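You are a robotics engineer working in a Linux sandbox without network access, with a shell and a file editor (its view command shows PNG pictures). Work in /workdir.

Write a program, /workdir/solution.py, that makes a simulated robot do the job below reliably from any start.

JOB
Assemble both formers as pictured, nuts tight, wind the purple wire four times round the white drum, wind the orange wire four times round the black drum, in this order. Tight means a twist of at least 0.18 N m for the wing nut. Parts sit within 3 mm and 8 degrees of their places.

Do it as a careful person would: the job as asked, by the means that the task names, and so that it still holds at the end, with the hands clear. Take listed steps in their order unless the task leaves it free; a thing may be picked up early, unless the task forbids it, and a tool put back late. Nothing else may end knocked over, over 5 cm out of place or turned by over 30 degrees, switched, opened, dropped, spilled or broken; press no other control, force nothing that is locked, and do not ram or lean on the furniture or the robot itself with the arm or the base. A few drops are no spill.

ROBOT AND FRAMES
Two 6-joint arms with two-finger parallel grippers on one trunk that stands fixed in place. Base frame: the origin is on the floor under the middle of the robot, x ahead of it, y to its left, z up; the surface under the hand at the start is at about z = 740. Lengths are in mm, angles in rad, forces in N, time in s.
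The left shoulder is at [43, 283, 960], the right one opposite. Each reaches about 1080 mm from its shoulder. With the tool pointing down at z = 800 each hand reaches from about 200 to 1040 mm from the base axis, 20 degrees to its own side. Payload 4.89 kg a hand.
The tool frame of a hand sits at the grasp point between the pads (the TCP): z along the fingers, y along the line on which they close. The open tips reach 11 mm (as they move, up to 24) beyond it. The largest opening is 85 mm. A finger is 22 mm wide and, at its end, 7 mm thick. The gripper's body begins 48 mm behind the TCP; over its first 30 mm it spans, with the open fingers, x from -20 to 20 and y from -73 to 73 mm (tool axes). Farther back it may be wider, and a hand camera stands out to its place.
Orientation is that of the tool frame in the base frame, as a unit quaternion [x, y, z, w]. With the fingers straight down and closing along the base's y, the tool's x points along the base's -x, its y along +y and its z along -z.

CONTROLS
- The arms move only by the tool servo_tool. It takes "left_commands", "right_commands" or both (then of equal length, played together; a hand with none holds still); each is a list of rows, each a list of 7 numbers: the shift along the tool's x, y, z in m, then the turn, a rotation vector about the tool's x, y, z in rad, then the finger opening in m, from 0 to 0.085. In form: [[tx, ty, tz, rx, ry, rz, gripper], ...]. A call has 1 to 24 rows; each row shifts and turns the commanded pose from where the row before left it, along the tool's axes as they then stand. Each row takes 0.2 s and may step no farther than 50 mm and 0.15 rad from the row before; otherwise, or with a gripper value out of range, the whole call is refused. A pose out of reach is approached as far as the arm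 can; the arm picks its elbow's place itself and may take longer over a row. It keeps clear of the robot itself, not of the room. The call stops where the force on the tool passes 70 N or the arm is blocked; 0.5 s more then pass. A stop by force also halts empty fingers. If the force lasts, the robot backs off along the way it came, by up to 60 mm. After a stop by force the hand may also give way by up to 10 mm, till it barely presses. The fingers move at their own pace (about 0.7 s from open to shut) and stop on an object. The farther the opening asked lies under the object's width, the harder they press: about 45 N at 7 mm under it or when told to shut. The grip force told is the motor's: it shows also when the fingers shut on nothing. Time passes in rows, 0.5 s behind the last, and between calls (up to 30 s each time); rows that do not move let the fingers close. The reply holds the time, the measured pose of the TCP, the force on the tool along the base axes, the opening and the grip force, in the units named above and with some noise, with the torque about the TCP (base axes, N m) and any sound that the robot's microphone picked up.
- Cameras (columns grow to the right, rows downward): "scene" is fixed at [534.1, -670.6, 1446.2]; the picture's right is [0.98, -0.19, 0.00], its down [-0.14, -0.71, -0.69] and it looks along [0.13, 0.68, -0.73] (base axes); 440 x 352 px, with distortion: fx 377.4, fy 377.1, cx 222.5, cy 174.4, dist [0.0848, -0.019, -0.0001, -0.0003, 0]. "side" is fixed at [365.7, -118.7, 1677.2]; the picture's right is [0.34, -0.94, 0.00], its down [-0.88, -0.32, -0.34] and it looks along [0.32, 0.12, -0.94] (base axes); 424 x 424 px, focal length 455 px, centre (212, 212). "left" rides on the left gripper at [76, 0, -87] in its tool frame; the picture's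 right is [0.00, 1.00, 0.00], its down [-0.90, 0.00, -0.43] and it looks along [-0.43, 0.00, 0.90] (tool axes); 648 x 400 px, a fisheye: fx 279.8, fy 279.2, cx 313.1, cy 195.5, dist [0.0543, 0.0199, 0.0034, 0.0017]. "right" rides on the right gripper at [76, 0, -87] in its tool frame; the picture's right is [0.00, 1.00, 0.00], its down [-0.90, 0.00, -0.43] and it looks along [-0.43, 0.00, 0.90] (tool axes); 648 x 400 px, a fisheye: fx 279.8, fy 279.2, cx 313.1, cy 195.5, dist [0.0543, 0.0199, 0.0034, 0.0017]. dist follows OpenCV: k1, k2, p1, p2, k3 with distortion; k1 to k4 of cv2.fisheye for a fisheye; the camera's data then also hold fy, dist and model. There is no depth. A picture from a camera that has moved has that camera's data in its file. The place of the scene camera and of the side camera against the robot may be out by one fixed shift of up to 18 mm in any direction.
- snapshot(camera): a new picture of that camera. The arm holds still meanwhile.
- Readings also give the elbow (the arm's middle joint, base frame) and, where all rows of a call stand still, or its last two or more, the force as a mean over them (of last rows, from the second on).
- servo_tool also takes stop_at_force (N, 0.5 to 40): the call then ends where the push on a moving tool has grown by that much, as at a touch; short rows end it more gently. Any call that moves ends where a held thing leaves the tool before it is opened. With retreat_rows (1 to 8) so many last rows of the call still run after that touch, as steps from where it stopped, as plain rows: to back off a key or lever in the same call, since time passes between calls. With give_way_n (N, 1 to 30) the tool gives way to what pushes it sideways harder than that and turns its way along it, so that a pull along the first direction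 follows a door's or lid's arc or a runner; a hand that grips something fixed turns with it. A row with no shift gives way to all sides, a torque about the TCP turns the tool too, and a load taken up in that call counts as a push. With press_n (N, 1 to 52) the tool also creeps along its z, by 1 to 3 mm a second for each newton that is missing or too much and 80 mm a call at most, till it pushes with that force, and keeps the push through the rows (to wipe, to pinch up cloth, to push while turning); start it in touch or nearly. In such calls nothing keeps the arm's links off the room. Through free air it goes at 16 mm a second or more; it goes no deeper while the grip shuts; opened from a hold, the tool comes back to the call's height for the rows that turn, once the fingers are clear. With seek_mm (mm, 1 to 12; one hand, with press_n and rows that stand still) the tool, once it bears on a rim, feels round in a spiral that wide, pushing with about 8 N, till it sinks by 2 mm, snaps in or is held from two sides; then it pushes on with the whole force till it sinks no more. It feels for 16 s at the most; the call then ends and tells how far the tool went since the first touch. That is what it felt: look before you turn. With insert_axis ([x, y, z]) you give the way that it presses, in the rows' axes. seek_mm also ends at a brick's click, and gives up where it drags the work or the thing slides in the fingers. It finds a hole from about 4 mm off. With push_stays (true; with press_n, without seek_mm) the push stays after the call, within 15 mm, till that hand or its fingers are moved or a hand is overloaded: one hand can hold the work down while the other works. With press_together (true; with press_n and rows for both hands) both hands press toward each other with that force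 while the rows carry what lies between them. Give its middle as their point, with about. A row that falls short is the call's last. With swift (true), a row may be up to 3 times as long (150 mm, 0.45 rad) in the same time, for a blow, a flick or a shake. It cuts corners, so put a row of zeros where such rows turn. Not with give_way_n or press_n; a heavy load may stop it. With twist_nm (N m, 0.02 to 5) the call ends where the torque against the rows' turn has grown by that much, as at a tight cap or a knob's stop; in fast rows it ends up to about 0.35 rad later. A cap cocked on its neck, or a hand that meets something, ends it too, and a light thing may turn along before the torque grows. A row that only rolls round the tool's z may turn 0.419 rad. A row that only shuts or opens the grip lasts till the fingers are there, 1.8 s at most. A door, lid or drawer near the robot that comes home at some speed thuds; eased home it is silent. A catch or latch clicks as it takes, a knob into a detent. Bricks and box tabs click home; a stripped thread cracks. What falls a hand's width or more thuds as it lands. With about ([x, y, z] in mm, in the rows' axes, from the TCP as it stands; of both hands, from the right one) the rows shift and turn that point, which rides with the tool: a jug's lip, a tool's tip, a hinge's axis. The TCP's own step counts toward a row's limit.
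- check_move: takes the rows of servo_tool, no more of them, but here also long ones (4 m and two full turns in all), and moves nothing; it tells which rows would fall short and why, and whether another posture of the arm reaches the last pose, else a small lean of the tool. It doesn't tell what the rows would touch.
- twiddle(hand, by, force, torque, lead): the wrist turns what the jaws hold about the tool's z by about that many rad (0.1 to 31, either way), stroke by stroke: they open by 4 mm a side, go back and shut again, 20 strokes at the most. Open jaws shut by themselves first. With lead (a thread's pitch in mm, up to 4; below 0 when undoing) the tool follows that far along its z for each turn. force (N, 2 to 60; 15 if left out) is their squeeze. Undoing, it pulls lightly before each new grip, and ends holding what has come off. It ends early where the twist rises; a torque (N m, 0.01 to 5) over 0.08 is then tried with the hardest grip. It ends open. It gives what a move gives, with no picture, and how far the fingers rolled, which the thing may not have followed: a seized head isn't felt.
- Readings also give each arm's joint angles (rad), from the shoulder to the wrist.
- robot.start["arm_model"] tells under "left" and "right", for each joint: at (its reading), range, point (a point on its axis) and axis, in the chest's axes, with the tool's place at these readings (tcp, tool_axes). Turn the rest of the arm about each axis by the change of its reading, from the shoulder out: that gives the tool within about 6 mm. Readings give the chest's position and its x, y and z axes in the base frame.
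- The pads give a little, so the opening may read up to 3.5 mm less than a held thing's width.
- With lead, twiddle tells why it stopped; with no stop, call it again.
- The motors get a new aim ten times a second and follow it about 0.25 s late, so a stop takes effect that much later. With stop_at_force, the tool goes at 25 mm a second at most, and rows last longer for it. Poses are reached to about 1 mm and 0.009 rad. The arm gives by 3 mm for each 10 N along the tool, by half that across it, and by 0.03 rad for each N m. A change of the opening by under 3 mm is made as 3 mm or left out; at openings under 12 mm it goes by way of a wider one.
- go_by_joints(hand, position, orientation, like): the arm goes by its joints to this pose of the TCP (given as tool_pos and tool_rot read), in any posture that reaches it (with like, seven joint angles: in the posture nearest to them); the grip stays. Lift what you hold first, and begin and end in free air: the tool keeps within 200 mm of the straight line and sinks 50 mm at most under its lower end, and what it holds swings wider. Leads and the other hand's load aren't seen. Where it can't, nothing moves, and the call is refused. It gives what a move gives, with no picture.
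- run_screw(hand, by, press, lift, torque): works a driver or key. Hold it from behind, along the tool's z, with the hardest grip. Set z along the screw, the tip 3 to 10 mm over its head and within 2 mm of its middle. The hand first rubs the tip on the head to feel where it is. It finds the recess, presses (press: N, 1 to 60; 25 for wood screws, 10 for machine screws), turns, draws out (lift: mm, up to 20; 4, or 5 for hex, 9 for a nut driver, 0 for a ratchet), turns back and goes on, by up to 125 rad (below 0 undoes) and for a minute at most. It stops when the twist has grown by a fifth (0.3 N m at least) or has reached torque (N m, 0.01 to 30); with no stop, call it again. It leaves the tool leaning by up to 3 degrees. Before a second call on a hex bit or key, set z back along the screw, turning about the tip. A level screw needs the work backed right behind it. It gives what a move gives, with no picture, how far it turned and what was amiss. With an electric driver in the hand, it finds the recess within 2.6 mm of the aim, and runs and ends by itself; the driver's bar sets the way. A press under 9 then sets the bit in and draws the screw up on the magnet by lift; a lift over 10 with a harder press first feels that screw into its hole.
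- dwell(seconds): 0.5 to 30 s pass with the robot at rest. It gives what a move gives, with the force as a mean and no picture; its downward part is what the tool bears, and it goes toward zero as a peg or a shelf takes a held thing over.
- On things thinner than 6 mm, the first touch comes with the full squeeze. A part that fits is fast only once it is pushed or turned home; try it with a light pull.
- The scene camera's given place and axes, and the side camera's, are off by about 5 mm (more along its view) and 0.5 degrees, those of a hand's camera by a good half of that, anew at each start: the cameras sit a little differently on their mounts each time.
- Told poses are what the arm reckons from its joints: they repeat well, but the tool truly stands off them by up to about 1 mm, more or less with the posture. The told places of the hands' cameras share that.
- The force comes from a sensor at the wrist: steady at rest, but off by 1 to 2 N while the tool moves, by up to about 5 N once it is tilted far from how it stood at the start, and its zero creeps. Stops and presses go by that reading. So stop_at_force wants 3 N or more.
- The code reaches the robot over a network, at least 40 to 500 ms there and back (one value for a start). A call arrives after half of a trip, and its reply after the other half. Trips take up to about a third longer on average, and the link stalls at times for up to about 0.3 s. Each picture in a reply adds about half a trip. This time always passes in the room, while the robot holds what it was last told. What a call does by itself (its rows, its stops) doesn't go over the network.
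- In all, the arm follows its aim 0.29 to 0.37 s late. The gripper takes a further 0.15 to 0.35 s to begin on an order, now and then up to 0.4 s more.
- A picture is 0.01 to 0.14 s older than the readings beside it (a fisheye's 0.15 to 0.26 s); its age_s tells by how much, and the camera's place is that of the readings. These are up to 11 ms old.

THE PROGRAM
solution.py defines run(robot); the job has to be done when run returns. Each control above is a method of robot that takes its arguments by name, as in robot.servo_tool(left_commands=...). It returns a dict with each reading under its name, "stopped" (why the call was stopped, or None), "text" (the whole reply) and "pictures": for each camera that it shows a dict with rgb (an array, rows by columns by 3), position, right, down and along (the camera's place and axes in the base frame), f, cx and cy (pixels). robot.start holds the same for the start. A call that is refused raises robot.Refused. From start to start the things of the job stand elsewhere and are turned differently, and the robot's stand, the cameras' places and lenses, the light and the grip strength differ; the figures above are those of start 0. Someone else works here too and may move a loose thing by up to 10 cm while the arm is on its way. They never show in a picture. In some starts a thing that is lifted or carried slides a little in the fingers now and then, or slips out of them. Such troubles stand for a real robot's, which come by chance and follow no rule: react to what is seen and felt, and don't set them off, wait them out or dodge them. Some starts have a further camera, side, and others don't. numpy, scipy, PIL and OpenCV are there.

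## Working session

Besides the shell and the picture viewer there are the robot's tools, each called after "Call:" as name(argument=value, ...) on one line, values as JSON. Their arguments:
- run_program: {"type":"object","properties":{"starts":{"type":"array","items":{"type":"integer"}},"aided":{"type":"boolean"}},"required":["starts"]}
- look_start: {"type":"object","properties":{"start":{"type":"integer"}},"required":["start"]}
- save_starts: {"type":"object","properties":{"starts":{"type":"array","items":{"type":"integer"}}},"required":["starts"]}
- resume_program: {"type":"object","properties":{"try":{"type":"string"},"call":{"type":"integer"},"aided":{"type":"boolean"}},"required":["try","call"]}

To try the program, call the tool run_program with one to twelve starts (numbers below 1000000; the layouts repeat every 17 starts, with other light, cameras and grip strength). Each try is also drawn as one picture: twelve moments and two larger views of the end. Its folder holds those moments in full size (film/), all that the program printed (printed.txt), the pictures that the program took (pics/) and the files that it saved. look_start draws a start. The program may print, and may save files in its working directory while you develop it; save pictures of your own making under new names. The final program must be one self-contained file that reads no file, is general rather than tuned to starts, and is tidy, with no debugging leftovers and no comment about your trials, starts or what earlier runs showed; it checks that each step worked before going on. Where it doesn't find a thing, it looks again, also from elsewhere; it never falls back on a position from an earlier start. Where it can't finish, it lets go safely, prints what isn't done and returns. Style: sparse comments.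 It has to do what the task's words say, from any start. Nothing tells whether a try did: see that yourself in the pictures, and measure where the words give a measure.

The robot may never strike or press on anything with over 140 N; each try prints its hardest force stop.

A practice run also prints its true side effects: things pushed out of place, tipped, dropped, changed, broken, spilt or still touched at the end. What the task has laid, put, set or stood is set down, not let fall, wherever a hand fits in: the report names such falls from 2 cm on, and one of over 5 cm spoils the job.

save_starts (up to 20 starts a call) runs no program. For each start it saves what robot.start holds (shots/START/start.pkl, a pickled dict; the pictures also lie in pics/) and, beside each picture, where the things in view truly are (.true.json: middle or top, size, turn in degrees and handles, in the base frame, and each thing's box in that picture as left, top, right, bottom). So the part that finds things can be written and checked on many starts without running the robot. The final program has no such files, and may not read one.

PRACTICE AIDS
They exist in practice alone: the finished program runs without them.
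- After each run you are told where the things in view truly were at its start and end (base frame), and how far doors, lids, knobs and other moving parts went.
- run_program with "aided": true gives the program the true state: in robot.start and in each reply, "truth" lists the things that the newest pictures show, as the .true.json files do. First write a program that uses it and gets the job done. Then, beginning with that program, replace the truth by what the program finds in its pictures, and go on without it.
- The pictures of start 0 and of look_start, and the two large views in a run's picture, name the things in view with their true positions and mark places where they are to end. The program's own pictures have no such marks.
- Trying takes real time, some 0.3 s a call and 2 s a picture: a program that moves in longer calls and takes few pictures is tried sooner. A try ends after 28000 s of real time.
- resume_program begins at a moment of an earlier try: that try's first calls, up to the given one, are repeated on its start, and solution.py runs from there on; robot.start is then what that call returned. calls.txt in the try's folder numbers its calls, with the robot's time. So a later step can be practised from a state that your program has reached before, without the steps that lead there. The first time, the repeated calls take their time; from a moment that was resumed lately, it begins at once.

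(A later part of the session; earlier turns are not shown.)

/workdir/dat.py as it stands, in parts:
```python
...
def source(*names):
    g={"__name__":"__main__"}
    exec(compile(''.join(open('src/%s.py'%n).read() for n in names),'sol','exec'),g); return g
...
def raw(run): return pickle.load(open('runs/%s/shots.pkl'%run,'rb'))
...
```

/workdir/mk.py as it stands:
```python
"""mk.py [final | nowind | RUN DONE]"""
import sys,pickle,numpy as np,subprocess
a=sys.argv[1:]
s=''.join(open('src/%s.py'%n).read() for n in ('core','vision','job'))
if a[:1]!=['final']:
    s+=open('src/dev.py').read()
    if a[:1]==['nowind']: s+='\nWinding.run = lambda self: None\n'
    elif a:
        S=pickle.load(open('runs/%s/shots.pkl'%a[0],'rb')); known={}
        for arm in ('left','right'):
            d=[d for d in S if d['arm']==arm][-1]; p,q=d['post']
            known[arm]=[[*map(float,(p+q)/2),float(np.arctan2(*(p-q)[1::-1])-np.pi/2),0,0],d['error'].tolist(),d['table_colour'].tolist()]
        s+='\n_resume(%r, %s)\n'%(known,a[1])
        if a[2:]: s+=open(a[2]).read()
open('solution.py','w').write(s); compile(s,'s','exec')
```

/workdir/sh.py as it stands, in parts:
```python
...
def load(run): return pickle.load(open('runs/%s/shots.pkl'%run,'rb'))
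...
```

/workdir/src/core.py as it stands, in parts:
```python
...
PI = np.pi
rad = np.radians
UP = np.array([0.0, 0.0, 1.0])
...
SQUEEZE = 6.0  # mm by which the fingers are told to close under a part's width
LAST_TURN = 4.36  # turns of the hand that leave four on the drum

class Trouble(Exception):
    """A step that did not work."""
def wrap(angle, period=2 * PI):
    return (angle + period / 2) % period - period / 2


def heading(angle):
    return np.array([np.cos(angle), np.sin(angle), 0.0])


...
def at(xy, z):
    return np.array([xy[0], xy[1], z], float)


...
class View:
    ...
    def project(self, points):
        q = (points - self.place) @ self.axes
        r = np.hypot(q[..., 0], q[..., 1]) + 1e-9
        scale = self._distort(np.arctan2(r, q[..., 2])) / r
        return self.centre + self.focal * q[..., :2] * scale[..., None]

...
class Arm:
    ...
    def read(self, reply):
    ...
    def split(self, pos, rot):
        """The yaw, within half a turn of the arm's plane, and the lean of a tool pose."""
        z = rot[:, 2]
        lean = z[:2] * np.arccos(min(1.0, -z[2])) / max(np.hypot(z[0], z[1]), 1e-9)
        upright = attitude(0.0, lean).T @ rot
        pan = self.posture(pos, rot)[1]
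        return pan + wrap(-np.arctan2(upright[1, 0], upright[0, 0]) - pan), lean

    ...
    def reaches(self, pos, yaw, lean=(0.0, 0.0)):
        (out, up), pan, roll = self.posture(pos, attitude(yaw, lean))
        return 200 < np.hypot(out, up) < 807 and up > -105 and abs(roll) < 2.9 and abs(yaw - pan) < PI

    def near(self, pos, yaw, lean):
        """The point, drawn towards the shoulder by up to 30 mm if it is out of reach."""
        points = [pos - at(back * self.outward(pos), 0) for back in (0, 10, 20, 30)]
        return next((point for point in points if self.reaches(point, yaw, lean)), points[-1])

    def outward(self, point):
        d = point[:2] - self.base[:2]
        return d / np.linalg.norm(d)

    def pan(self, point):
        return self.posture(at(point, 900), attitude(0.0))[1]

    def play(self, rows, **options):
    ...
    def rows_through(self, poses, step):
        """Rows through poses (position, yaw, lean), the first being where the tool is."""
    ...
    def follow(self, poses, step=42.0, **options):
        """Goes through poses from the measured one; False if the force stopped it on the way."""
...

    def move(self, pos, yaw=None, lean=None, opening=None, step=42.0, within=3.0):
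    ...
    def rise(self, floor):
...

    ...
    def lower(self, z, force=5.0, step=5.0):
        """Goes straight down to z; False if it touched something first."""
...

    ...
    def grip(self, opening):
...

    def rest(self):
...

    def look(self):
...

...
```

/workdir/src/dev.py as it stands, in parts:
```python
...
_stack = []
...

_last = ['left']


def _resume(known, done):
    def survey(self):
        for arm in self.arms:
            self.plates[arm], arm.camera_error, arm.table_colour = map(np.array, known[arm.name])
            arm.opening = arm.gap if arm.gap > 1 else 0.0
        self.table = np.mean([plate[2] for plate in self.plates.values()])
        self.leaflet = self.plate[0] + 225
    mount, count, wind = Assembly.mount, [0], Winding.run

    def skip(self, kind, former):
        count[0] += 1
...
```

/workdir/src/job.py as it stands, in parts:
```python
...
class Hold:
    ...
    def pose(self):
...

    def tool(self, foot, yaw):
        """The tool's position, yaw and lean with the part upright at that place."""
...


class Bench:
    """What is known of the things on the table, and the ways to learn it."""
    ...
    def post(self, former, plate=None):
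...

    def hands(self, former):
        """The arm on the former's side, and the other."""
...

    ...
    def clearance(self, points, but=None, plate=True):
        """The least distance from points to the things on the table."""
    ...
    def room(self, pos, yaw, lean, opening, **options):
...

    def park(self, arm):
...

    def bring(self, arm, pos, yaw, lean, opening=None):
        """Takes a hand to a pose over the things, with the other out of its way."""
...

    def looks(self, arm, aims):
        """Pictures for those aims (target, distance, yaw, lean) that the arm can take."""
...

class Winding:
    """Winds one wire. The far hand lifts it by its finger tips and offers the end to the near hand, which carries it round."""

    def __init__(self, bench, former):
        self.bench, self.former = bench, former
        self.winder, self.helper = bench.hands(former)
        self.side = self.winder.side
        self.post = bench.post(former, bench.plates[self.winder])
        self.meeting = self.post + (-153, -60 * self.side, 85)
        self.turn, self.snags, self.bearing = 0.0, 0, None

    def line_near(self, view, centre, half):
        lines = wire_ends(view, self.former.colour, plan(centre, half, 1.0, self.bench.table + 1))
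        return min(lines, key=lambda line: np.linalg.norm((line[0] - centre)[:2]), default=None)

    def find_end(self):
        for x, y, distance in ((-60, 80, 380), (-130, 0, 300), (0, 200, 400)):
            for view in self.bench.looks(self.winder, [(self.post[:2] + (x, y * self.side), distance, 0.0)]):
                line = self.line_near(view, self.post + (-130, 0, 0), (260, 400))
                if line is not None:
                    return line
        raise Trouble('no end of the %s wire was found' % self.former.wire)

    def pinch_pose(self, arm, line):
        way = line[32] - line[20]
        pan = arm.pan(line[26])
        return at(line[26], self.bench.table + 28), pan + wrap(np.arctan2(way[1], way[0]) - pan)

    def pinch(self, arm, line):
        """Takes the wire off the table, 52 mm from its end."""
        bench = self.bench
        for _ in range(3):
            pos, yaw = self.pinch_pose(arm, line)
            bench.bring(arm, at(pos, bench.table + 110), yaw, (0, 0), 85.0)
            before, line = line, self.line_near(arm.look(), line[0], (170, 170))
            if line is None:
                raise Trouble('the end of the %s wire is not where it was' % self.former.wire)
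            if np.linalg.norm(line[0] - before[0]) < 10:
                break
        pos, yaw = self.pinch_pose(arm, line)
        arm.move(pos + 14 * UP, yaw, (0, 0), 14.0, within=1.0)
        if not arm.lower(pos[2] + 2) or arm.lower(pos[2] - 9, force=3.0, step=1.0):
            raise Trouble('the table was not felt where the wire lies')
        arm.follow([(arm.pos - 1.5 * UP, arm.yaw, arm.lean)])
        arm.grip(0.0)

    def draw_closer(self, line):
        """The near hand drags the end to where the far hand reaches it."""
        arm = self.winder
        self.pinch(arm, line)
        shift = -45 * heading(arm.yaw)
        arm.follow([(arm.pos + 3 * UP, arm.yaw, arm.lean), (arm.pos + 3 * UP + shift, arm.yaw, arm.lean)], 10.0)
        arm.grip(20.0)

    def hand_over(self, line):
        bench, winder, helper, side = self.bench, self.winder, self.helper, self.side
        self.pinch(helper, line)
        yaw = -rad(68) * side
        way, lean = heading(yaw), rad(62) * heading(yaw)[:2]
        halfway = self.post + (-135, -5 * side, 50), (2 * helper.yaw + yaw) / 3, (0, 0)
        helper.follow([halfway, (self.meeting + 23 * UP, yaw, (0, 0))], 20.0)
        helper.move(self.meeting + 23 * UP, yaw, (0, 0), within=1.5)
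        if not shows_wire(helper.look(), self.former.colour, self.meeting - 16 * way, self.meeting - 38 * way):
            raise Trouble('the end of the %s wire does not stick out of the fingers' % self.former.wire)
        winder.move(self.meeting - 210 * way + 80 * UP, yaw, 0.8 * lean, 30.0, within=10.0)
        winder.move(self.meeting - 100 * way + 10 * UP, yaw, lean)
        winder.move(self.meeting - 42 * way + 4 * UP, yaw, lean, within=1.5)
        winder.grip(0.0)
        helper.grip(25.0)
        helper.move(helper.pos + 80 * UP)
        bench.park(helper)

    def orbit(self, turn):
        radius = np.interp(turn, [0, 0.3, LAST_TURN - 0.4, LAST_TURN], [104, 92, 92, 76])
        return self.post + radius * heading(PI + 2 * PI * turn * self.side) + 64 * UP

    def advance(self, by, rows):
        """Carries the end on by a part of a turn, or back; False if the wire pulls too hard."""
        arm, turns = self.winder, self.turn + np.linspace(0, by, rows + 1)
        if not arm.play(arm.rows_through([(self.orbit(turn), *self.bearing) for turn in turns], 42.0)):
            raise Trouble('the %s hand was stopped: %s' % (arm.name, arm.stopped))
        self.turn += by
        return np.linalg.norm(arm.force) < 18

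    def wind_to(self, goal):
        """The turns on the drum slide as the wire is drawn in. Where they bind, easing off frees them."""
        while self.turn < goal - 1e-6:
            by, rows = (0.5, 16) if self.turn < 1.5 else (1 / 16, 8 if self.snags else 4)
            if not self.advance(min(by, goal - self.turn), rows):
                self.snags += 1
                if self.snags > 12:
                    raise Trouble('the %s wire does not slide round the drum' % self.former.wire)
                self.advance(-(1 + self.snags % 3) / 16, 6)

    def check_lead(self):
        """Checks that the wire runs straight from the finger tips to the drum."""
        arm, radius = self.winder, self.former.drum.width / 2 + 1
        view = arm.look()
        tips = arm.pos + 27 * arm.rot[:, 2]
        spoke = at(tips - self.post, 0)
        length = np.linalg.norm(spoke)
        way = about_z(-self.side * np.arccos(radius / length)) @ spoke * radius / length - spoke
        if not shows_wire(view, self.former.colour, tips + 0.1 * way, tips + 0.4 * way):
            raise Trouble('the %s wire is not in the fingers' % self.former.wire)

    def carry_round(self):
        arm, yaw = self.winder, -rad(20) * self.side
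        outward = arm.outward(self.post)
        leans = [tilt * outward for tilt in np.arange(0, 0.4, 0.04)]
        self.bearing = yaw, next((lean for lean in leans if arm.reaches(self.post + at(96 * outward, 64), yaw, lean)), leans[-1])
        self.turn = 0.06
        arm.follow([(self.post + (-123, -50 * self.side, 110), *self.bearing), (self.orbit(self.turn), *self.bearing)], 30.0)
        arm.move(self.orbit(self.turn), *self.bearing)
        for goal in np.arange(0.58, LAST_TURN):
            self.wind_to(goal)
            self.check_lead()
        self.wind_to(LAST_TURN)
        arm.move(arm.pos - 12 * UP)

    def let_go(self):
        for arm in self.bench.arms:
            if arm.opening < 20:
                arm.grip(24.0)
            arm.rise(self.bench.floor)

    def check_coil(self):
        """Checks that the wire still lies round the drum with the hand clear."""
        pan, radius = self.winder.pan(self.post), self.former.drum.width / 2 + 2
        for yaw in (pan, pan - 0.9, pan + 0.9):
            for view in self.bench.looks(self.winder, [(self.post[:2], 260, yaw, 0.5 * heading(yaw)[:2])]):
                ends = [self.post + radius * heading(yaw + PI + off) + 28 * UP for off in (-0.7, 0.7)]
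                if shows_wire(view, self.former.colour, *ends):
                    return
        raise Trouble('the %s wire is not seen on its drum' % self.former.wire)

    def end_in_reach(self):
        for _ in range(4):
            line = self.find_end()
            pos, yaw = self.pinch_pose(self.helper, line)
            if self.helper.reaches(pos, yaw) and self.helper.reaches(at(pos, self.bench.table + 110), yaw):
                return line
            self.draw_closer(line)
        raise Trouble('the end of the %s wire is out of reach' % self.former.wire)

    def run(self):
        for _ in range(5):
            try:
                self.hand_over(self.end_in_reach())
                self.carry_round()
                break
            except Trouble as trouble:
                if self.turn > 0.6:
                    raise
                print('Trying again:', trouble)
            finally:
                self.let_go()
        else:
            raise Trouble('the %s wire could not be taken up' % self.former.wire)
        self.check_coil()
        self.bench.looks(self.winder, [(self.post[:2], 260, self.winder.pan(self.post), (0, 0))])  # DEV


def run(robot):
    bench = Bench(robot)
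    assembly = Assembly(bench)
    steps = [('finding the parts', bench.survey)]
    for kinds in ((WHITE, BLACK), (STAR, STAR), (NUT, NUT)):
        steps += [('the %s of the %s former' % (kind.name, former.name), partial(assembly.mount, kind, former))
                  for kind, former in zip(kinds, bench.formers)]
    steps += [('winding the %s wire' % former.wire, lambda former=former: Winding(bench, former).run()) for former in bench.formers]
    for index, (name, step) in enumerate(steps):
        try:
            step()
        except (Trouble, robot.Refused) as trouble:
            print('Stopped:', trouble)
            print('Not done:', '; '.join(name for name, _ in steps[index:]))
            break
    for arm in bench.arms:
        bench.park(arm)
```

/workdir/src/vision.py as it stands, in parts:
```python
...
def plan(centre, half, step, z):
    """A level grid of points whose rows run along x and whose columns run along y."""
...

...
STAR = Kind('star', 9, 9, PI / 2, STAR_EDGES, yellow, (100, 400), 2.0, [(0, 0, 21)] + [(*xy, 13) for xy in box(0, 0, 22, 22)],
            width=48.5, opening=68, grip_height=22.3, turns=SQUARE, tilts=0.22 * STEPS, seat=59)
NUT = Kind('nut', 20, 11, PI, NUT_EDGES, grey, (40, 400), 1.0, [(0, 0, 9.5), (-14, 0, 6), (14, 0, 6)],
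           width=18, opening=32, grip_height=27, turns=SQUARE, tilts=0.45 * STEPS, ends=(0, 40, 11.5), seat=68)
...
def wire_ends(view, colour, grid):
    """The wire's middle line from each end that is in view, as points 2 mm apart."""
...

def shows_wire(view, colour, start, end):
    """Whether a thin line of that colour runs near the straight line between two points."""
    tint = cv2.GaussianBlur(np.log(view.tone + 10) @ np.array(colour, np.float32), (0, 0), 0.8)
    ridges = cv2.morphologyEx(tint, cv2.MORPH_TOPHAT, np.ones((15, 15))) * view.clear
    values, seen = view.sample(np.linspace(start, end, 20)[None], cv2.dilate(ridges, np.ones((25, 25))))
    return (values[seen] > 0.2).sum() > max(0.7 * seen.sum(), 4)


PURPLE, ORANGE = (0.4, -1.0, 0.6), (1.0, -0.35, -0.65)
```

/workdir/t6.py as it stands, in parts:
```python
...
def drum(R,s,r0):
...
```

View /workdir/v/top.png

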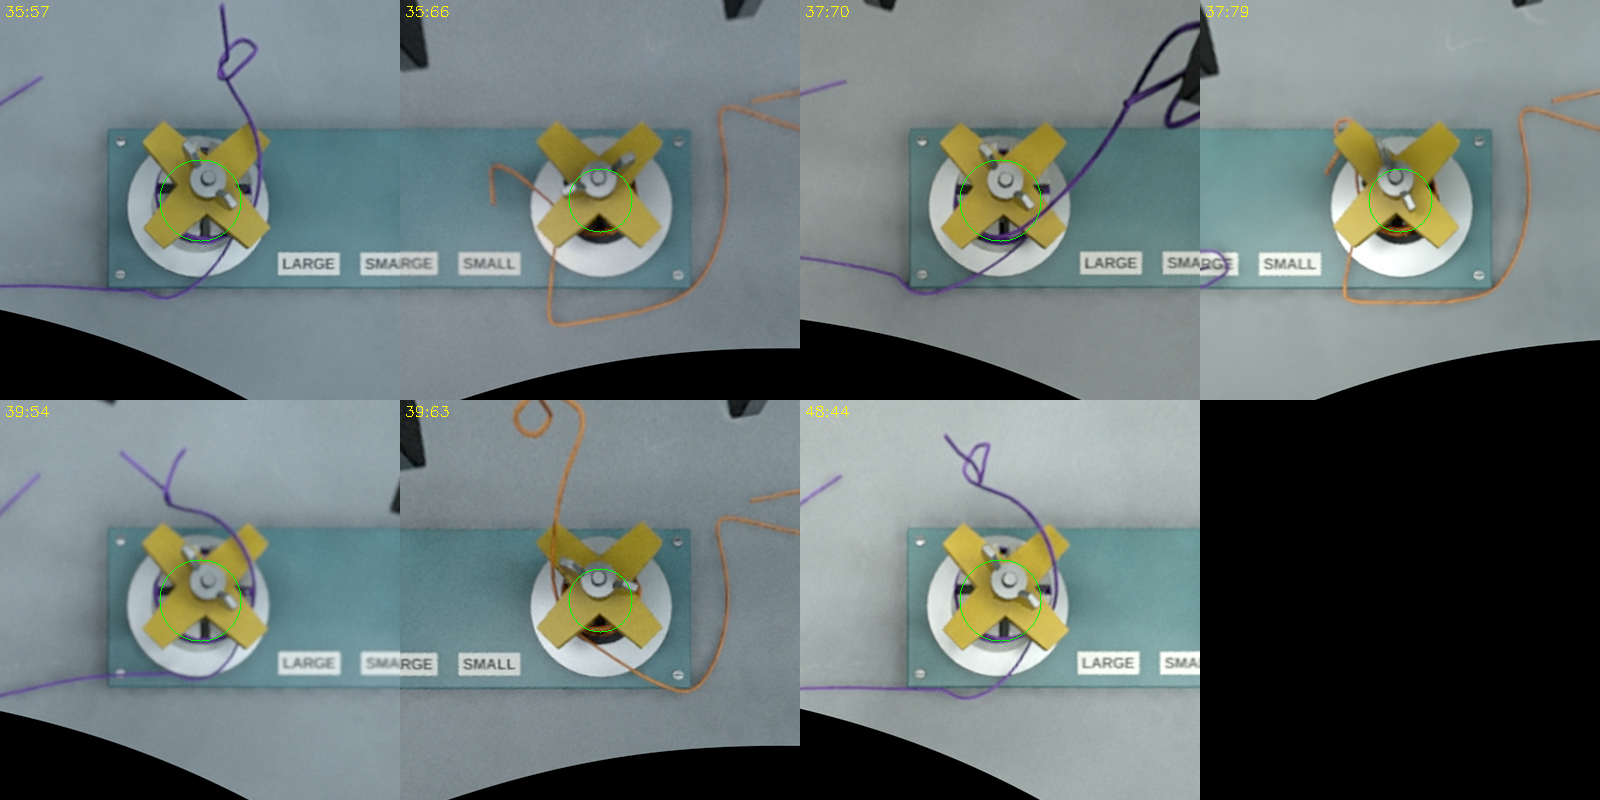

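```bash
cd /workdir && for s in 35 37 39 48; do echo $s; grep -E -B3 -A3 '> let_go\(\)' runs/040_start$s/log.txt | grep '#' | cut -c1-110 | head -10; grep -E -A1 'wind_to\((2.58|4.36)' runs/040_start$s/log.txt | grep '#' | cut -c1-60; done
```

```text
35
1013.5          #457 l servo8  -> [738.7 -31.7 803.3] gap 0.0 F [-6.1  2.6  1.2] tz 0.10  
1016.0          #458 l servo8  -> [750.9 -23.8 804.6] gap 0.0 F [-4.   0.   0.7] tz 0.07  
1017.0          #459 l servo1  -> [750.8 -23.9 792.4] gap 0.0 F [-2.9  0.1  1.4] tz 0.07  
1022.8          #460 l servo1  -> [751.9 -23.7 791.6] gap 25.5 F [-0.7 -0.1  0.9] tz 0.02  
1024.4          #461 l servo4  -> [744.5 -21.3 879.5] gap 23.1 F [-18.2   6.3 -16.9] tz 0.19  
1209.5          #555 r servo8  -> [ 739.7 -117.8  804.5] gap 0.9 F [-0.8 -0.2  0.4] tz -0.03  
1211.9          #556 r servo8  -> [ 750.6 -126.6  804.1] gap 0.9 F [-0.5 -0.1  0.8] tz -0.04  
1212.9          #557 r servo1  -> [ 750.5 -126.8  793. ] gap 0.9 F [-0.9 -1.2  0.3] tz -0.02  
1214.3          #558 r servo1  -> [ 750.6 -126.7  793. ] gap 23.5 F [ 0.3 -0.2 -0.6] tz -0.01  
1215.9          #559 r servo4  -> [ 751.  -126.6  888.9] gap 23.5 F [ 1.   0.3 -0.5] tz -0.02  
 892.2          #401 l servo4  -> [760.9 106.2 804.2] gap 0.
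 987.1          #446 l servo8  -> [760.4 104.  805.1] gap 0.
1106.6          #505 r servo4  -> [ 759.6 -256.1  804.4] gap
1183.1          #544 r servo8  -> [ 759.7 -257.   804.5] gap
37
 949.0          #482 l servo8  -> [739.3  19.2 803. ] gap 0.0 F [-5.7  2.5  0.1] tz 0.08  
 951.3          #483 l servo8  -> [751.4  27.4 803.6] gap 0.0 F [-4.3  0.9  0.1] tz 0.06  
 952.3          #484 l servo1  -> [751.3  27.6 791.5] gap 0.0 F [-4.4  1.   0.3] tz 0.07  
 954.2          #485 l servo1  -> [750.7  27.9 791.5] gap 24.8 F [-2.1  0.8  0. ] tz 0.05  
 955.8          #486 l servo4  -> [744.4  29.8 876.8] gap 23.6 F [-20.7   8.1 -20.8] tz 0.16  
1098.1          #577 r servo4  -> [738.1 -68.3 802. ] gap 0.0 F [-2.8 -2.3  0. ] tz -0.04  
1099.6          #578 r servo4  -> [749.6 -76.8 802. ] gap 0.0 F [-1.5 -1.5  0.7] tz -0.02  
1100.5          #579 r servo1  -> [750.2 -76.5 792. ] gap 0.0 F [-1.8 -1.7  1.1] tz -0.03  
1102.0          #580 r servo1  -> [750.1 -76.6 790.8] gap 23.9 F [ 0.3 -1.   0.4] tz 0.01  
1103.6          #581 r servo4  -> [750.8 -76.5 889. ] gap 23.9 F [ 0.2 -1.1  0.2] tz -0.02  
 845.1          #432 l servo4  -> [760.8 157.4 803.7] gap 0.
 923.5          #471 l servo8  -> [760.6 155.2 803.5] gap 0.
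1030.5          #530 r servo4  -> [ 760.2 -206.9  802.5] gap
1081.4          #566 r servo4  -> [ 759.7 -205.7  802.8] gap
39
 830.1          #417 l servo8  -> [739.8 -31.  803.7] gap 0.4 F [-4.7  2.5  0.6] tz 0.11  
 832.4          #418 l servo8  -> [752.2 -22.9 803.2] gap 0.4 F [-2.3  0.6  0.5] tz 0.02  
 833.4          #419 l servo1  -> [752.6 -22.6 792.2] gap 0.4 F [-1.5  0.2  0.9] tz 0.03  
 839.0          #420 l servo1  -> [752.9 -23.8 792. ] gap 25.4 F [ 0.6 -0.2 -0.5] tz -0.01  
 840.5          #421 l servo4  -> [748.7 -22.7 882.3] gap 24.2 F [ -9.8   4.4 -10.7] tz 0.13  
1019.2          #515 r servo8  -> [ 739.7 -117.   805. ] gap 0.8 F [-3.1 -1.9 -0.2] tz -0.03  
1021.5          #516 r servo8  -> [ 751.6 -125.4  804.1] gap 0.8 F [-3.  -1.4  0.2] tz -0.02  
1022.4          #517 r servo1  -> [ 751.7 -125.4  793.1] gap 0.8 F [-1.3 -1.   0.5] tz -0.01  
1024.5          #518 r servo1  -> [ 751.5 -125.4  792.3] gap 25.0 F [-0.7 -0.9  0.3] tz 0.01  
1026.0          #519 r servo4  -> [ 747.7 -126.9  884.7] gap 24.2 F [ -9.8  -4.5 -10.4] tz -0.16  
 726.9          #367 l servo4  -> [762.1 106.8 804.1] gap 0.
 804.8          #406 l servo8  -> [762.  104.4 804.7] gap 0.
 921.6          #465 r servo4  -> [ 761.3 -254.8  803.8] gap
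 993.9          #504 r servo8  -> [ 761.  -254.9  804.5] gap
48
 814.5          #387 l servo4  -> [838.7 -81.7 805. ] gap 0.0 F [-9.7  5.2  1. ] tz 0.15  
 816.1          #388 l servo4  -> [850.  -73.9 804.9] gap 0.0 F [-6.3  1.8  0.1] tz 0.11  
 817.1          #389 l servo1  -> [851.  -73.6 793.4] gap 0.0 F [-4.   0.3  0.9] tz 0.10  
 823.9          #390 l servo1  -> [850.6 -72.7 793.2] gap 25.6 F [-0.7 -0.3 -0.5] tz 0.05  
 825.5          #391 l servo4  -> [846.7 -73.5 880.3] gap 24.8 F [-14.9   6.5 -15.1] tz 0.14  
 952.0          #461 r servo1  -> [ 886.  -279.3  804.5] gap 24.0 F [-0.8  0.9  0. ] tz 0.01  
 953.7          #462 r servo4  -> [ 886.  -279.2  889.2] gap 24.0 F [-1.2  0.9  0. ] tz -0.01  
1014.8          #496 r servo1  -> [ 885.9 -279.   804.6] gap 24.0 F [-0.8  1.5  1. ] tz 0.01  
1016.5          #497 r servo4  -> [ 885.5 -279.2  889.7] gap 24.0 F [-1.3  0.5  0.1] tz 0.00  
1084.2          #539 r servo1  -> [ 767.8 -228.9  815.3] gap 24.8 F [-9.5  4.2  1.6] tz -0.06  
 740.4          #340 l servo4  -> [861.3  54.9 804.8] gap 0.
 796.3          #376 l servo4  -> [860.1  52.2 805.8] gap 0.
```

```bash
cd /workdir && cat > t30.py <<'E'
from dat import *
import types
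g=source('core','vision','job'); globals().update(g)
start={}
for n,y in (('left',222),('right',-266)):
    start.update({n+'_tool_pos':[576,y,1100],n+'_tool_rot':[0,1,0,0],n+'_finger_gap':85,n+'_force':[0,0,0],n+'_ft_torque':[0,0,0]})
R=types.SimpleNamespace(start=start)
L=pickle.load(open('layouts.pkl','rb')); print(type(L), str(L)[:300])
for px in (703,753,803):
  for py in (-125,-75,-25,25,75,125):
    b=Bench(R); b.leaflet=px+225
    for a in b.arms: b.plates[a]=np.array([px,py,740.,0,0,0])
    for f in b.formers: f.mounted=[f.drum,STAR,NUT]
    out=[]
    for f in b.formers:
        w=Winding(b,f); s=w.side; way=np.array([-0.28,0.96*s,0]); p=w.post+(-124,0,0)+52*way
        yaw=np.arctan2(way[1],way[0]); yaw=w.helper.pan(p)+wrap(yaw-w.helper.pan(p))
        need=next(d for d in range(0,300,5) if w.helper.reaches(at(p-d*way,768),yaw) and w.helper.reaches(at(p-d*way,850),yaw))
        need2=next(d for d in range(0,300,5) if w.helper.reaches(at(p-d*way,768),yaw))
        o=w.winder.outward(w.post); lean=next((t for t in np.arange(0,.6,.04) if w.winder.reaches(w.post+at(96*o,64),w.winder.pan(w.post),t*o)),9)
        out.append('%s need %d/%d lean %.2f pan %.2f'%(f.wire,need,need2,lean,w.winder.pan(w.post)))
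    print(px,py,out)
E
python t30.py; python - <<'E'
import glob,json,re
seen={}
for f in sorted(glob.glob('/workdir/shots/*/pics/*scene*.true.json')):
    n=int(f.split('/')[3]); t=json.load(open(f)); t=t if isinstance(t,list) else t.get('things',t)
    w=[x for x in t if x['name']=='purple wire']
    if w: seen[n%17]=(round(w[0]['centre'][0]+44),round(w[0]['centre'][1]-310))
print(sorted(seen.items()))
E
```

```text
<class 'dict'> {0: (array([ 7.03906886e+02, -7.41731837e+01,  7.40318752e+02, -2.44741210e-03,
        0.00000000e+00,  0.00000000e+00]), (np.float64(943.9068864822858), np.float64(-314.1731837031463), np.float64(150.82681629685368)), [{'name': 'white drum', 'centre': [861.0, -91.0, 762.0], 'size': [54.0, 54.0, 45
703 -125 ['purple need 0/0 lean 0.00 pan -0.42', 'orange need 0/0 lean 0.00 pan 0.08']
703 -75 ['purple need 0/0 lean 0.00 pan -0.36', 'orange need 0/0 lean 0.00 pan 0.15']
703 -25 ['purple need 0/0 lean 0.00 pan -0.29', 'orange need 0/0 lean 0.00 pan 0.23']
703 25 ['purple need 0/0 lean 0.00 pan -0.23', 'orange need 0/0 lean 0.00 pan 0.29']
703 75 ['purple need 0/0 lean 0.00 pan -0.15', 'orange need 0/0 lean 0.00 pan 0.36']
703 125 ['purple need 0/0 lean 0.00 pan -0.08', 'orange need 0/0 lean 0.00 pan 0.42']
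753 -125 ['purple need 0/0 lean 0.04 pan -0.40', 'orange need 0/0 lean 0.00 pan 0.07']
753 -75 ['purple need 0/0 lean 0.00 pan -0.34', 'orange need 0/0 lean 0.00 pan 0.14']
753 -25 ['purple need 0/0 lean 0.00 pan -0.28', 'orange need 0/0 lean 0.00 pan 0.21']
753 25 ['purple need 0/0 lean 0.00 pan -0.21', 'orange need 0/0 lean 0.00 pan 0.28']
753 75 ['purple need 0/0 lean 0.00 pan -0.14', 'orange need 0/0 lean 0.00 pan 0.34']
753 125 ['purple need 0/0 lean 0.00 pan -0.07', 'orange need 0/0 lean 0.04 pan 0.40']
803 -125 ['purple need 0/0 lean 0.20 pan -0.37', 'orange need 45/25 lean 0.00 pan 0.07']
803 -75 ['purple need 0/0 lean 0.12 pan -0.32', 'orange need 0/0 lean 0.00 pan 0.13']
803 -25 ['purple need 0/0 lean 0.00 pan -0.26', 'orange need 0/0 lean 0.00 pan 0.20']
803 25 ['purple need 0/0 lean 0.00 pan -0.20', 'orange need 0/0 lean 0.00 pan 0.26']
803 75 ['purple need 0/0 lean 0.00 pan -0.13', 'orange need 0/0 lean 0.12 pan 0.32']
803 125 ['purple need 45/25 lean 0.00 pan -0.07', 'orange need 0/0 lean 0.20 pan 0.37']
[(0, (703, -75)), (1, (703, -75)), (2, (803, 25)), (3, (703, -25)), (4, (803, -75)), (5, (703, -75)), (6, (803, -25)), (7, (753, -125)), (8, (803, 25)), (9, (803, -75)), (10, (703, -75)), (11, (703, -25)), (12, (803, -75)), (13, (703, 75)), (14, (803, -125)), (15, (753, -75)), (16, (753, 25))]
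```

```bash
cd /workdir && cp -r src src_040 && python - <<'E'
s=open('src/job.py').read()
a=s.index('class Winding:'); b=s.index('def run(robot):')
new='''class Winding:
    """Winds one wire. The far hand lifts it by its finger tips and offers the end to the near hand, which carries it round."""

    def __init__(self, bench, former):
        self.bench, self.former = bench, former
        self.winder, self.helper = bench.hands(former)
        self.side = self.winder.side
        self.post = bench.post(former, bench.plates[self.winder])
        self.meeting, self.offer_yaw = self.post + (-153, -60 * self.side, 100), -rad(68) * self.side
        self.turn, self.snags, self.lean = 0.0, 0, np.zeros(2)

    def pinch_pose(self, arm, line, back):
        way = line[back // 2 + 6] - line[back // 2 - 6]
        pan = arm.pan(line[back // 2])
        return at(line[back // 2], self.bench.table + 28), pan + wrap(np.arctan2(way[1], way[0]) - pan)

    def line_near(self, view, centre, half):
        """The wire from that end, of those free to be taken, which is nearest to the centre."""
        lines = wire_ends(view, self.former.colour, plan(centre, half, 1.0, self.bench.table + 1))
        lines = [line for line in lines if self.bench.clearance(line[:1]) > 5
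                 and self.bench.room(*self.pinch_pose(self.winder, line, STUB), (0, 0), 14.0) > 3]
        return min(lines, key=lambda line: np.linalg.norm((line[0] - centre)[:2]), default=None)

    def find_end(self):
        for x, y, distance in ((-60, 80, 380), (-130, 0, 300), (0, 200, 400)):
            for view in self.bench.looks(self.winder, [(self.post[:2] + (x, y * self.side), distance, 0.0)]):
                line = self.line_near(view, self.post + (-130, 0, 0), (260, 400))
                if line is not None:
                    return line
        raise Trouble('no end of the %s wire was found' % self.former.wire)

    def pinch(self, arm, line, back):
        """Takes the wire off the table, that far back from its end."""
        bench = self.bench
        for _ in range(3):
            pos, yaw = self.pinch_pose(arm, line, back)
            bench.bring(arm, arm.near(at(pos, bench.table + 120), yaw, (0, 0)), yaw, (0, 0), 85.0)
            before, line = line, self.line_near(arm.look(), line[0], (170, 170))
            if line is None or len(line) < back // 2 + 7:
                raise Trouble('the end of the %s wire is not where it was' % self.former.wire)
            if np.linalg.norm(line[0] - before[0]) < 10:
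                break
        else:
            raise Trouble('the end of the %s wire was not seen twice in one place' % self.former.wire)
        pos, yaw = self.pinch_pose(arm, line, back)
        if bench.room(pos, yaw, (0, 0), 14.0) < 3:
            raise Trouble('there is no room to take the %s wire' % self.former.wire)
        arm.move(arm.near(at(pos, bench.table + 120), yaw, (0, 0)), yaw, (0, 0), 14.0)
        if not arm.follow([(pos + 14 * UP, yaw, (0, 0))], 6.0, stop_at_force=6):
            raise Trouble('the fingers met something on their way to the %s wire' % self.former.wire)
        arm.move(pos + 14 * UP, yaw, (0, 0), within=1.0)
        if not arm.lower(pos[2] + 2) or arm.lower(pos[2] - 9, force=3.0, step=1.0):
            raise Trouble('the table was not felt where the wire lies')
        arm.follow([(arm.pos - 1.5 * UP, arm.yaw, arm.lean)])
        arm.grip(0.0)

    def draw_closer(self, line):
        """The near hand drags the end to where the far hand reaches it."""
        arm = self.winder
        self.pinch(arm, line, 2 * STUB)
        shift = -50 * heading(arm.yaw)
        arm.follow([(arm.pos + 2 * UP, arm.yaw, arm.lean), (arm.pos + 2 * UP + shift, arm.yaw, arm.lean)], 10.0)
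        arm.grip(20.0)

    def end_in_reach(self):
        for _ in range(4):
            line = self.find_end()
            if self.helper.reaches(*self.pinch_pose(self.helper, line, STUB)):
                return line
            if len(line) > STUB + 7:
                self.draw_closer(line)
        raise Trouble('the end of the %s wire is out of reach' % self.former.wire)

    def offer(self, line):
        arm, yaw = self.helper, self.offer_yaw
        self.pinch(arm, line, STUB)
        goal = self.meeting + 23 * UP
        halfway = (arm.pos + goal) / 2, (2 * arm.yaw + yaw) / 3, (0, 0)
        if not arm.follow([halfway, (goal, yaw, (0, 0))], 20.0):
            raise Trouble('the %s hand was stopped: %s' % (arm.name, arm.stopped))
        arm.move(goal, yaw, (0, 0), within=1.5)
        if not shows_wire(arm.look(), self.former.colour, self.meeting - 24 * heading(yaw), 10):
            raise Trouble('the end of the %s wire does not stick out of the fingers' % self.former.wire)

    def take_over(self):
        """The near hand takes the offered end deep between its pads. A tug on the far hand shows that it has it."""
        winder, helper, yaw = self.winder, self.helper, self.offer_yaw
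        way, lean = heading(yaw), rad(62) * heading(yaw)[:2]
        winder.move(self.meeting - 210 * way + 80 * UP, yaw, 0.8 * lean, 30.0, within=10.0)
        winder.move(self.meeting - 100 * way + 10 * UP, yaw, lean)
        for height in (4, -8, 16, -20):
            winder.move(self.meeting - 42 * way + height * UP, yaw, lean, within=1.5)
            winder.grip(0.0)
            helper.rest()
            slack = helper.force
            winder.move(winder.pos - 4 * way)
            helper.rest()
            if (slack - helper.force) @ way > 1.5:
                helper.grip(25.0)
                helper.move(helper.pos + 80 * UP)
                return self.bench.park(helper)
            winder.grip(30.0)
        winder.move(self.meeting - 210 * way + 80 * UP, yaw, 0.8 * lean, within=10.0)
        helper.lower(self.bench.table + 30)
        raise Trouble('the end of the %s wire was not caught' % self.former.wire)

    def orbit(self, turn):
        """The hand's pose. It rises with the coil and rolls along in the last turn, lest the wire wrap round the fingers."""
        radius = np.interp(turn, [0, 0.3, LAST_TURN - 0.4, LAST_TURN], [104, 92, 92, 76])
        height = np.interp(turn, [1, LAST_TURN], [58, 72])
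        yaw = self.winder.pan(self.post) + self.side * max(-2.7, 2.7 + 2 * PI * (turn - LAST_TURN))
        return self.post + radius * heading(PI + 2 * PI * turn * self.side) + height * UP, yaw, self.lean

    def advance(self, by, rows):
        """Carries the end on by a part of a turn, or back; False if the wire pulls too hard."""
        arm = self.winder
        if not arm.play(arm.rows_through([self.orbit(turn) for turn in self.turn + np.linspace(0, by, rows + 1)], 42.0)):
            raise Trouble('the %s hand was stopped: %s' % (arm.name, arm.stopped))
        self.turn += by
        return np.linalg.norm(arm.force) < 18

    def wind_to(self, goal):
        """The turns on the drum slide as the wire is drawn in. Where they bind, easing off frees them."""
        while self.turn < goal - 1e-6:
            by, rows = (0.5, 16) if self.turn < 1.5 else (1 / 16, 8 if self.snags else 4)
            if not self.advance(min(by, goal - self.turn), rows):
                self.snags += 1
                if self.snags > 12:
                    raise Trouble('the %s wire does not slide round the drum' % self.former.wire)
                self.advance(-(1 + self.snags % 3) / 16, 6)

    def check_lead(self):
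        arm = self.winder
        view = arm.look()
        if np.linalg.norm(arm.force) < 4 and not shows_wire(view, self.former.colour, arm.pos + 27 * arm.rot[:, 2], 25):
            raise Trouble('the %s wire is not in the fingers' % self.former.wire)

    def carry_round(self):
        arm, outward = self.winder, self.winder.outward(self.post)
        leans = [tilt * outward for tilt in np.arange(0, 0.4, 0.04)]
        far = self.post + at(96 * outward, 72)
        self.lean = next((lean for lean in leans if arm.reaches(far, arm.pan(far), lean)), leans[-1])
        self.turn = 0.06
        start = self.orbit(self.turn)
        arm.follow([(self.post + (-123, -50 * self.side, 110), arm.yaw, self.lean), start], 30.0)
        arm.move(*start)
        for goal in (1.08, 2.08, 3.08):
            self.wind_to(goal)
            self.check_lead()
        self.wind_to(LAST_TURN)

    def let_go(self):
        """Opens the near hand low down, and lifts it only as the wire comes off the fingers."""
        arm = self.winder
        low = at(arm.pos, self.bench.table + 52)
        for opening in (14.0, 40.0, 60.0, 80.0):
            arm.move(low)
            arm.grip(opening)
            arm.grip(14.0)
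            if arm.lower(self.bench.floor + 30, force=4.0):
                return
        raise Trouble('the %s wire hangs on the fingers' % self.former.wire)

    def check_coil(self):
        """Checks that the wire still lies round the drum with the hand clear."""
        pan, radius = self.winder.pan(self.post), self.former.drum.width / 2 + 2
        for yaw in (pan, pan - 0.9, pan + 0.9):
            for view in self.bench.looks(self.winder, [(self.post[:2], 260, yaw, 0.5 * heading(yaw)[:2])]):
                if shows_wire(view, self.former.colour, self.post - radius * heading(yaw) + 32 * UP, 16):
                    return
        raise Trouble('the %s wire is not seen on its drum' % self.former.wire)

    def take_up(self):
        for _ in range(5):
            try:
                self.offer(self.end_in_reach())
                return self.take_over()
            except Trouble as trouble:
                print('Trying again:', trouble)
                for arm in self.bench.arms:
                    arm.rest()
                    arm.grip(max(arm.opening, 24.0))
                    arm.rise(self.bench.floor)
        raise Trouble('the %s wire could not be taken up' % self.former.wire)

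    def run(self):
        self.take_up()
        try:
            self.carry_round()
        finally:
            self.let_go()
        self.check_coil()


'''
open('src/job.py','w').write(s[:a]+new+s[b:])
s=open('src/vision.py').read()
a=s.index('def shows_wire'); b=s.index('PURPLE, ORANGE =')
s=s[:a]+'''def shows_wire(view, colour, point, radius):
    """Whether a thin line of that colour passes a point within that radius."""
    tint = cv2.GaussianBlur(np.log(view.tone + 10) @ np.array(colour, np.float32), (0, 0), 0.8)
    ridges = cv2.morphologyEx(tint, cv2.MORPH_TOPHAT, np.ones((15, 15))) * view.clear
    pixels = np.argwhere(ridges > 0.2)[:, ::-1]
    radius *= view.focal[0] / np.linalg.norm(point - view.place)
    return (np.linalg.norm(pixels - view.project(point), axis=1) < radius).sum() > 1.2 * radius


'''+s[b:]
open('src/vision.py','w').write(s)
s=open('src/core.py').read()
s=s.replace("LAST_TURN = 4.36  #","STUB = 52  # mm of wire left beyond the middle of the fingers that pick it up\nLAST_TURN = 4.42  #")
open('src/core.py','w').write(s)
s=open('src/dev.py').read()
s=s.replace("""_last = ['left']
""","""_last = ['left']
_coil = Winding.check_coil


def _coil_seen(self):
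    _coil(self)
    _stack.append('top')
    self.bench.looks(self.winder, [(self.post[:2], 260, self.winder.pan(self.post), (0, 0))])
    _stack.pop()


Winding.check_coil = _coil_seen
""")
open('src/dev.py','w').write(s)
E
cat > t31.py <<'E'
from dat import *
g=source('core','vision','job'); globals().update(g)
src=open('src/vision.py').read(); a=src.index('def shows_wire'); b=src.index('PURPLE, ORANGE =')
exec(src[a:b].replace('> 1.2 * radius','/ radius'),g); f=g['shows_wire']
for run in '040_start35 040_start37 040_start39 040_start48'.split():
    D=raw(run); out=[]
    for i,d in enumerate(D):
        t=d['tag'].split('/')[-1]
        if t not in('hand_over','check_lead','check_coil'): continue
        v=view(g,D,i); left=(d['arm']=='left')!=(t=='hand_over'); c=PURPLE if left else ORANGE
        if t=='hand_over': r=f(v,c,v.tcp+v.tool@[24,0,23],10)
        elif t=='check_lead': r=f(v,c,v.tcp+v.tool@[0,0,27],25)
        else:
            p=np.array(v.post[0 if left else 1]); w=at(p-v.place,0); w/=np.linalg.norm(w); r=f(v,c,p-(29 if left else 23)*w+32*UP,16)
        out.append('%d%s %.1f'%(i,t[6],r))
    print(run,out)
E
python t31.py; grep -n -E '> (run|hand_over|carry_round)' -B1 runs/040_start37/log.txt | cut -c1-100; grep -E 'picture 4[34]$' -A2 runs/040_start48/log.txt | cut -c1-100
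```

```text
040_start35 ['51v 11.1', '52l 1.7', '53l 2.5', '54l 1.6', '55l 4.0', '56c 5.5', '60v 13.7', '61l 2.7', '62l 2.6', '63l 2.7', '64l 7.2', '65c 29.1']
040_start37 ['64v 10.6', '65l 1.5', '66l 2.2', '67l 2.2', '68l 6.1', '69c 12.3', '73v 13.2', '74l 4.0', '75l 5.0', '76l 5.6', '77l 6.0', '78c 19.4']
040_start39 ['48v 12.3', '49l 1.0', '50l 2.3', '51l 1.4', '52l 5.2', '53c 6.3', '57v 13.6', '58l 2.7', '59l 3.0', '60l 5.1', '61l 4.9', '62c 23.2']
040_start48 ['38v 10.9', '39l 1.6', '40l 1.7', '41l 1.9', '42l 2.8', '43c 4.9', '51v 13.0', '52l 0.0', '56v 11.5', '57l 5.5']
805- 779.3   < on_post = [ 702.51 -134.52  810.67    0.45    0.      0.  ]
806: 779.3 > run()
--
815- 783.1   < end_in_reach = arr(718, 3)[573.53  85.03 740.04]
816: 783.1   > hand_over(arr(718, 3)[573.53  85.03 740.04])
--
841- 821.4          #421 r servo12  -> [ 428.6 -429.1 1020.8] gap 24.8 F [ 0.3 -0.3  0.4] tz -0.02  
842: 821.4   > carry_round()
--
926- 963.3        picture 70
927: 963.3 > run()
--
937- 970.0   < end_in_reach = arr(717, 3)[ 576.9  -136.06  740.04]
938: 970.0   > hand_over(arr(717, 3)[ 576.9  -136.06  740.04])
--
962-1006.8          #519 l servo13  -> [ 429.6  429.5 1018.4] gap 24.8 F [ 0.   0.1 -0.7] tz -0.01  
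963:1006.8   > carry_round()
 830.7        picture 43
 832.6          #397 l servo4  -> [825.9 -25.6 906.8] gap 85.2 F [ 0.3  0.2 -0.1] tz 0.00  
 833.8          #398 l dwell  -> [826.1 -25.4 907.1] gap 85.2 F [-0.5  0.5 -0.6] tz 0.01  
 833.8        picture 44
 833.8 > run()
 833.8   > end_in_reach()
```

```bash
cd /workdir && sed -i 's/.sum() > 1.2 \* radius/.sum() > radius/' src/vision.py && sed -i 's/arm.pos + 27 \* arm.rot\[:, 2\], 25)/arm.pos + 27 * arm.rot[:, 2], 35)/' src/job.py && cat > x4.py <<'E'
_lg = Winding.let_go


def _seen_go(self):
    _stack.append('end'); self.winder.look(); _stack.pop()
    _lg(self)
    _stack.append('end'); self.winder.look(); _stack.pop()


Winding.let_go = _seen_go
E
python mk.py 040_start48 7 x4.py; sed -n '800,808p' runs/040_start37/log.txt | cut -c1-100
```

```text
 778.3          #394 l servo1  -> [ 703.4 -134.2  889. ] gap 49.9 F [-0.4  0.2 -1.1] tz -0.01  
 779.3          #395 l dwell  -> [ 703.4 -134.5  888.9] gap 49.9 F [-0.2  0.  -0.9] tz 0.00  
 779.3        picture 61
              fit nut from [ 703.84 -134.79  807.46    0.87    0.      0.  ] by [-0.26  0.16  0.51 -
              fit nut from [ 703.84 -134.79  814.46    0.38    0.      0.  ] by [-1.33  0.27 -3.79  
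 779.3   < on_post = [ 702.51 -134.52  810.67    0.45    0.      0.  ]
 779.3 > run()
 779.3   > end_in_reach()
 779.3     > find_end()
```

Call:
resume_program(try="040_start48", call=399)

```text
start 48: the program ran to its end; ended at 835 s after 2 calls; force stops 0; side effects: none; picture: runs/041_start48/film.png
truly, at the start (base frame, mm): white drum middle [889.0, -174.0, 762.0], turned 158.0 degrees; keeper star middle [946.0, 128.0, 744.0], turned 172.0 degrees; black drum middle [917.0, 39.0, 762.0], turned -55.0 degrees; keeper star middle [948.0, -317.0, 744.0], turned -126.0 degrees; wing nut middle [681.0, -112.0, 750.0], turned -167.0 degrees; wing nut middle [700.0, -182.0, 750.0], turned 97.0 degrees; purple wire middle [759.0, 185.0, 741.0]; orange wire middle [762.0, -433.0, 741.0]
truly, at the end (base frame, mm): white drum middle [803.0, -15.0, 776.0], turned 180.0 degrees; keeper star middle [803.0, -15.0, 803.0], turned 180.0 degrees; black drum middle [803.0, -235.0, 776.0], turned -90.0 degrees; keeper star middle [803.0, -235.0, 803.0], turned -90.0 degrees; wing nut middle [803.0, -15.0, 818.0], turned -138.0 degrees; wing nut middle [803.0, -235.0, 818.0], turned 60.0 degrees; purple wire middle [804.0, 35.0, 773.0]; orange wire middle [762.0, -433.0, 741.0]; former leaflet middle [1132.0, -125.0, 873.0], turned -90.0 degrees
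Stopped: 0.0852 is not a number from 0 to 0.085
Not done: winding the orange wire
Traceback (most recent call last):
  File "solution.py", line 1619, in run
    _run(_Spy(robot))
    ~~~~^^^^^^^^^^^^^
  File "solution.py", line 1467, in run
    bench.park(arm)
    ~~~~~~~~~~^^^^^
  File "solution.py", line 811, in park
    arm.travel(home, 0.0, (0, 0), self.floor)
    ~~~~~~~~~~^^^^^^^^^^^^^^^^^^^^^^^^^^^^^^^
  File "solution.py", line 218, in travel
    self.move(pos, yaw, lean, opening)
    ~~~~~~~~~^^^^^^^^^^^^^^^^^^^^^^^^^
  File "solution.py", line 201, in move
    if not self.follow([goal], step):
           ~~~~~~~~~~~^^^^^^^^^^^^^^
  File "solution.py", line 194, in follow
    return self.play(self.rows_through(poses, step), **options)
           ~~~~~~~~~^^^^^^^^^^^^^^^^^^^^^^^^^^^^^^^^^^^^^^^^^^^
  File "solution.py", line 170, in play
    self.read(self.robot.servo_tool(**{self.name + '_commands': rows[i:i + 24]}, **options))
              ~~~~~~~~~~~~~~~~~~~~~^^^^^^^^^^^^^^^^^^^^^^^^^^^^^^^^^^^^^^^^^^^^^^^^^^^^^^^^
  File "solution.py", line 1565, in call
    r = getattr(self._r, name)(**k)
Refused: 0.0852 is not a number from 0 to 0.085
ended at 0 s
```

```bash
cd /workdir && sed -i 's/arm.opening = arm.gap if arm.gap > 1 else 0.0/arm.opening = min(arm.gap, 85.0) if arm.gap > 1 else 0.0/' src/dev.py && python mk.py 040_start48 7 x4.py
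```

```text
(no output)
```

Call:
resume_program(try="040_start48", call=399)

```text
start 48: the program ran to its end; ended at 1053 s after 122 calls; force stops 0; side effects: none; picture: runs/042_start48/film.png
truly, at the start (base frame, mm): white drum middle [889.0, -174.0, 762.0], turned 158.0 degrees; keeper star middle [946.0, 128.0, 744.0], turned 172.0 degrees; black drum middle [917.0, 39.0, 762.0], turned -55.0 degrees; keeper star middle [948.0, -317.0, 744.0], turned -126.0 degrees; wing nut middle [681.0, -112.0, 750.0], turned -167.0 degrees; wing nut middle [700.0, -182.0, 750.0], turned 97.0 degrees; purple wire middle [759.0, 185.0, 741.0]; orange wire middle [762.0, -433.0, 741.0]
truly, at the end (base frame, mm): white drum middle [803.0, -15.0, 776.0], turned 180.0 degrees; keeper star middle [803.0, -15.0, 803.0], turned 180.0 degrees; black drum middle [803.0, -235.0, 776.0], turned -90.0 degrees; keeper star middle [803.0, -235.0, 803.0], turned -90.0 degrees; wing nut middle [803.0, -15.0, 818.0], turned -138.0 degrees; wing nut middle [803.0, -235.0, 818.0], turned 60.0 degrees; purple wire middle [804.0, 35.0, 773.0]; orange wire middle [817.0, -302.0, 755.0]
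ended at 1053 s
```

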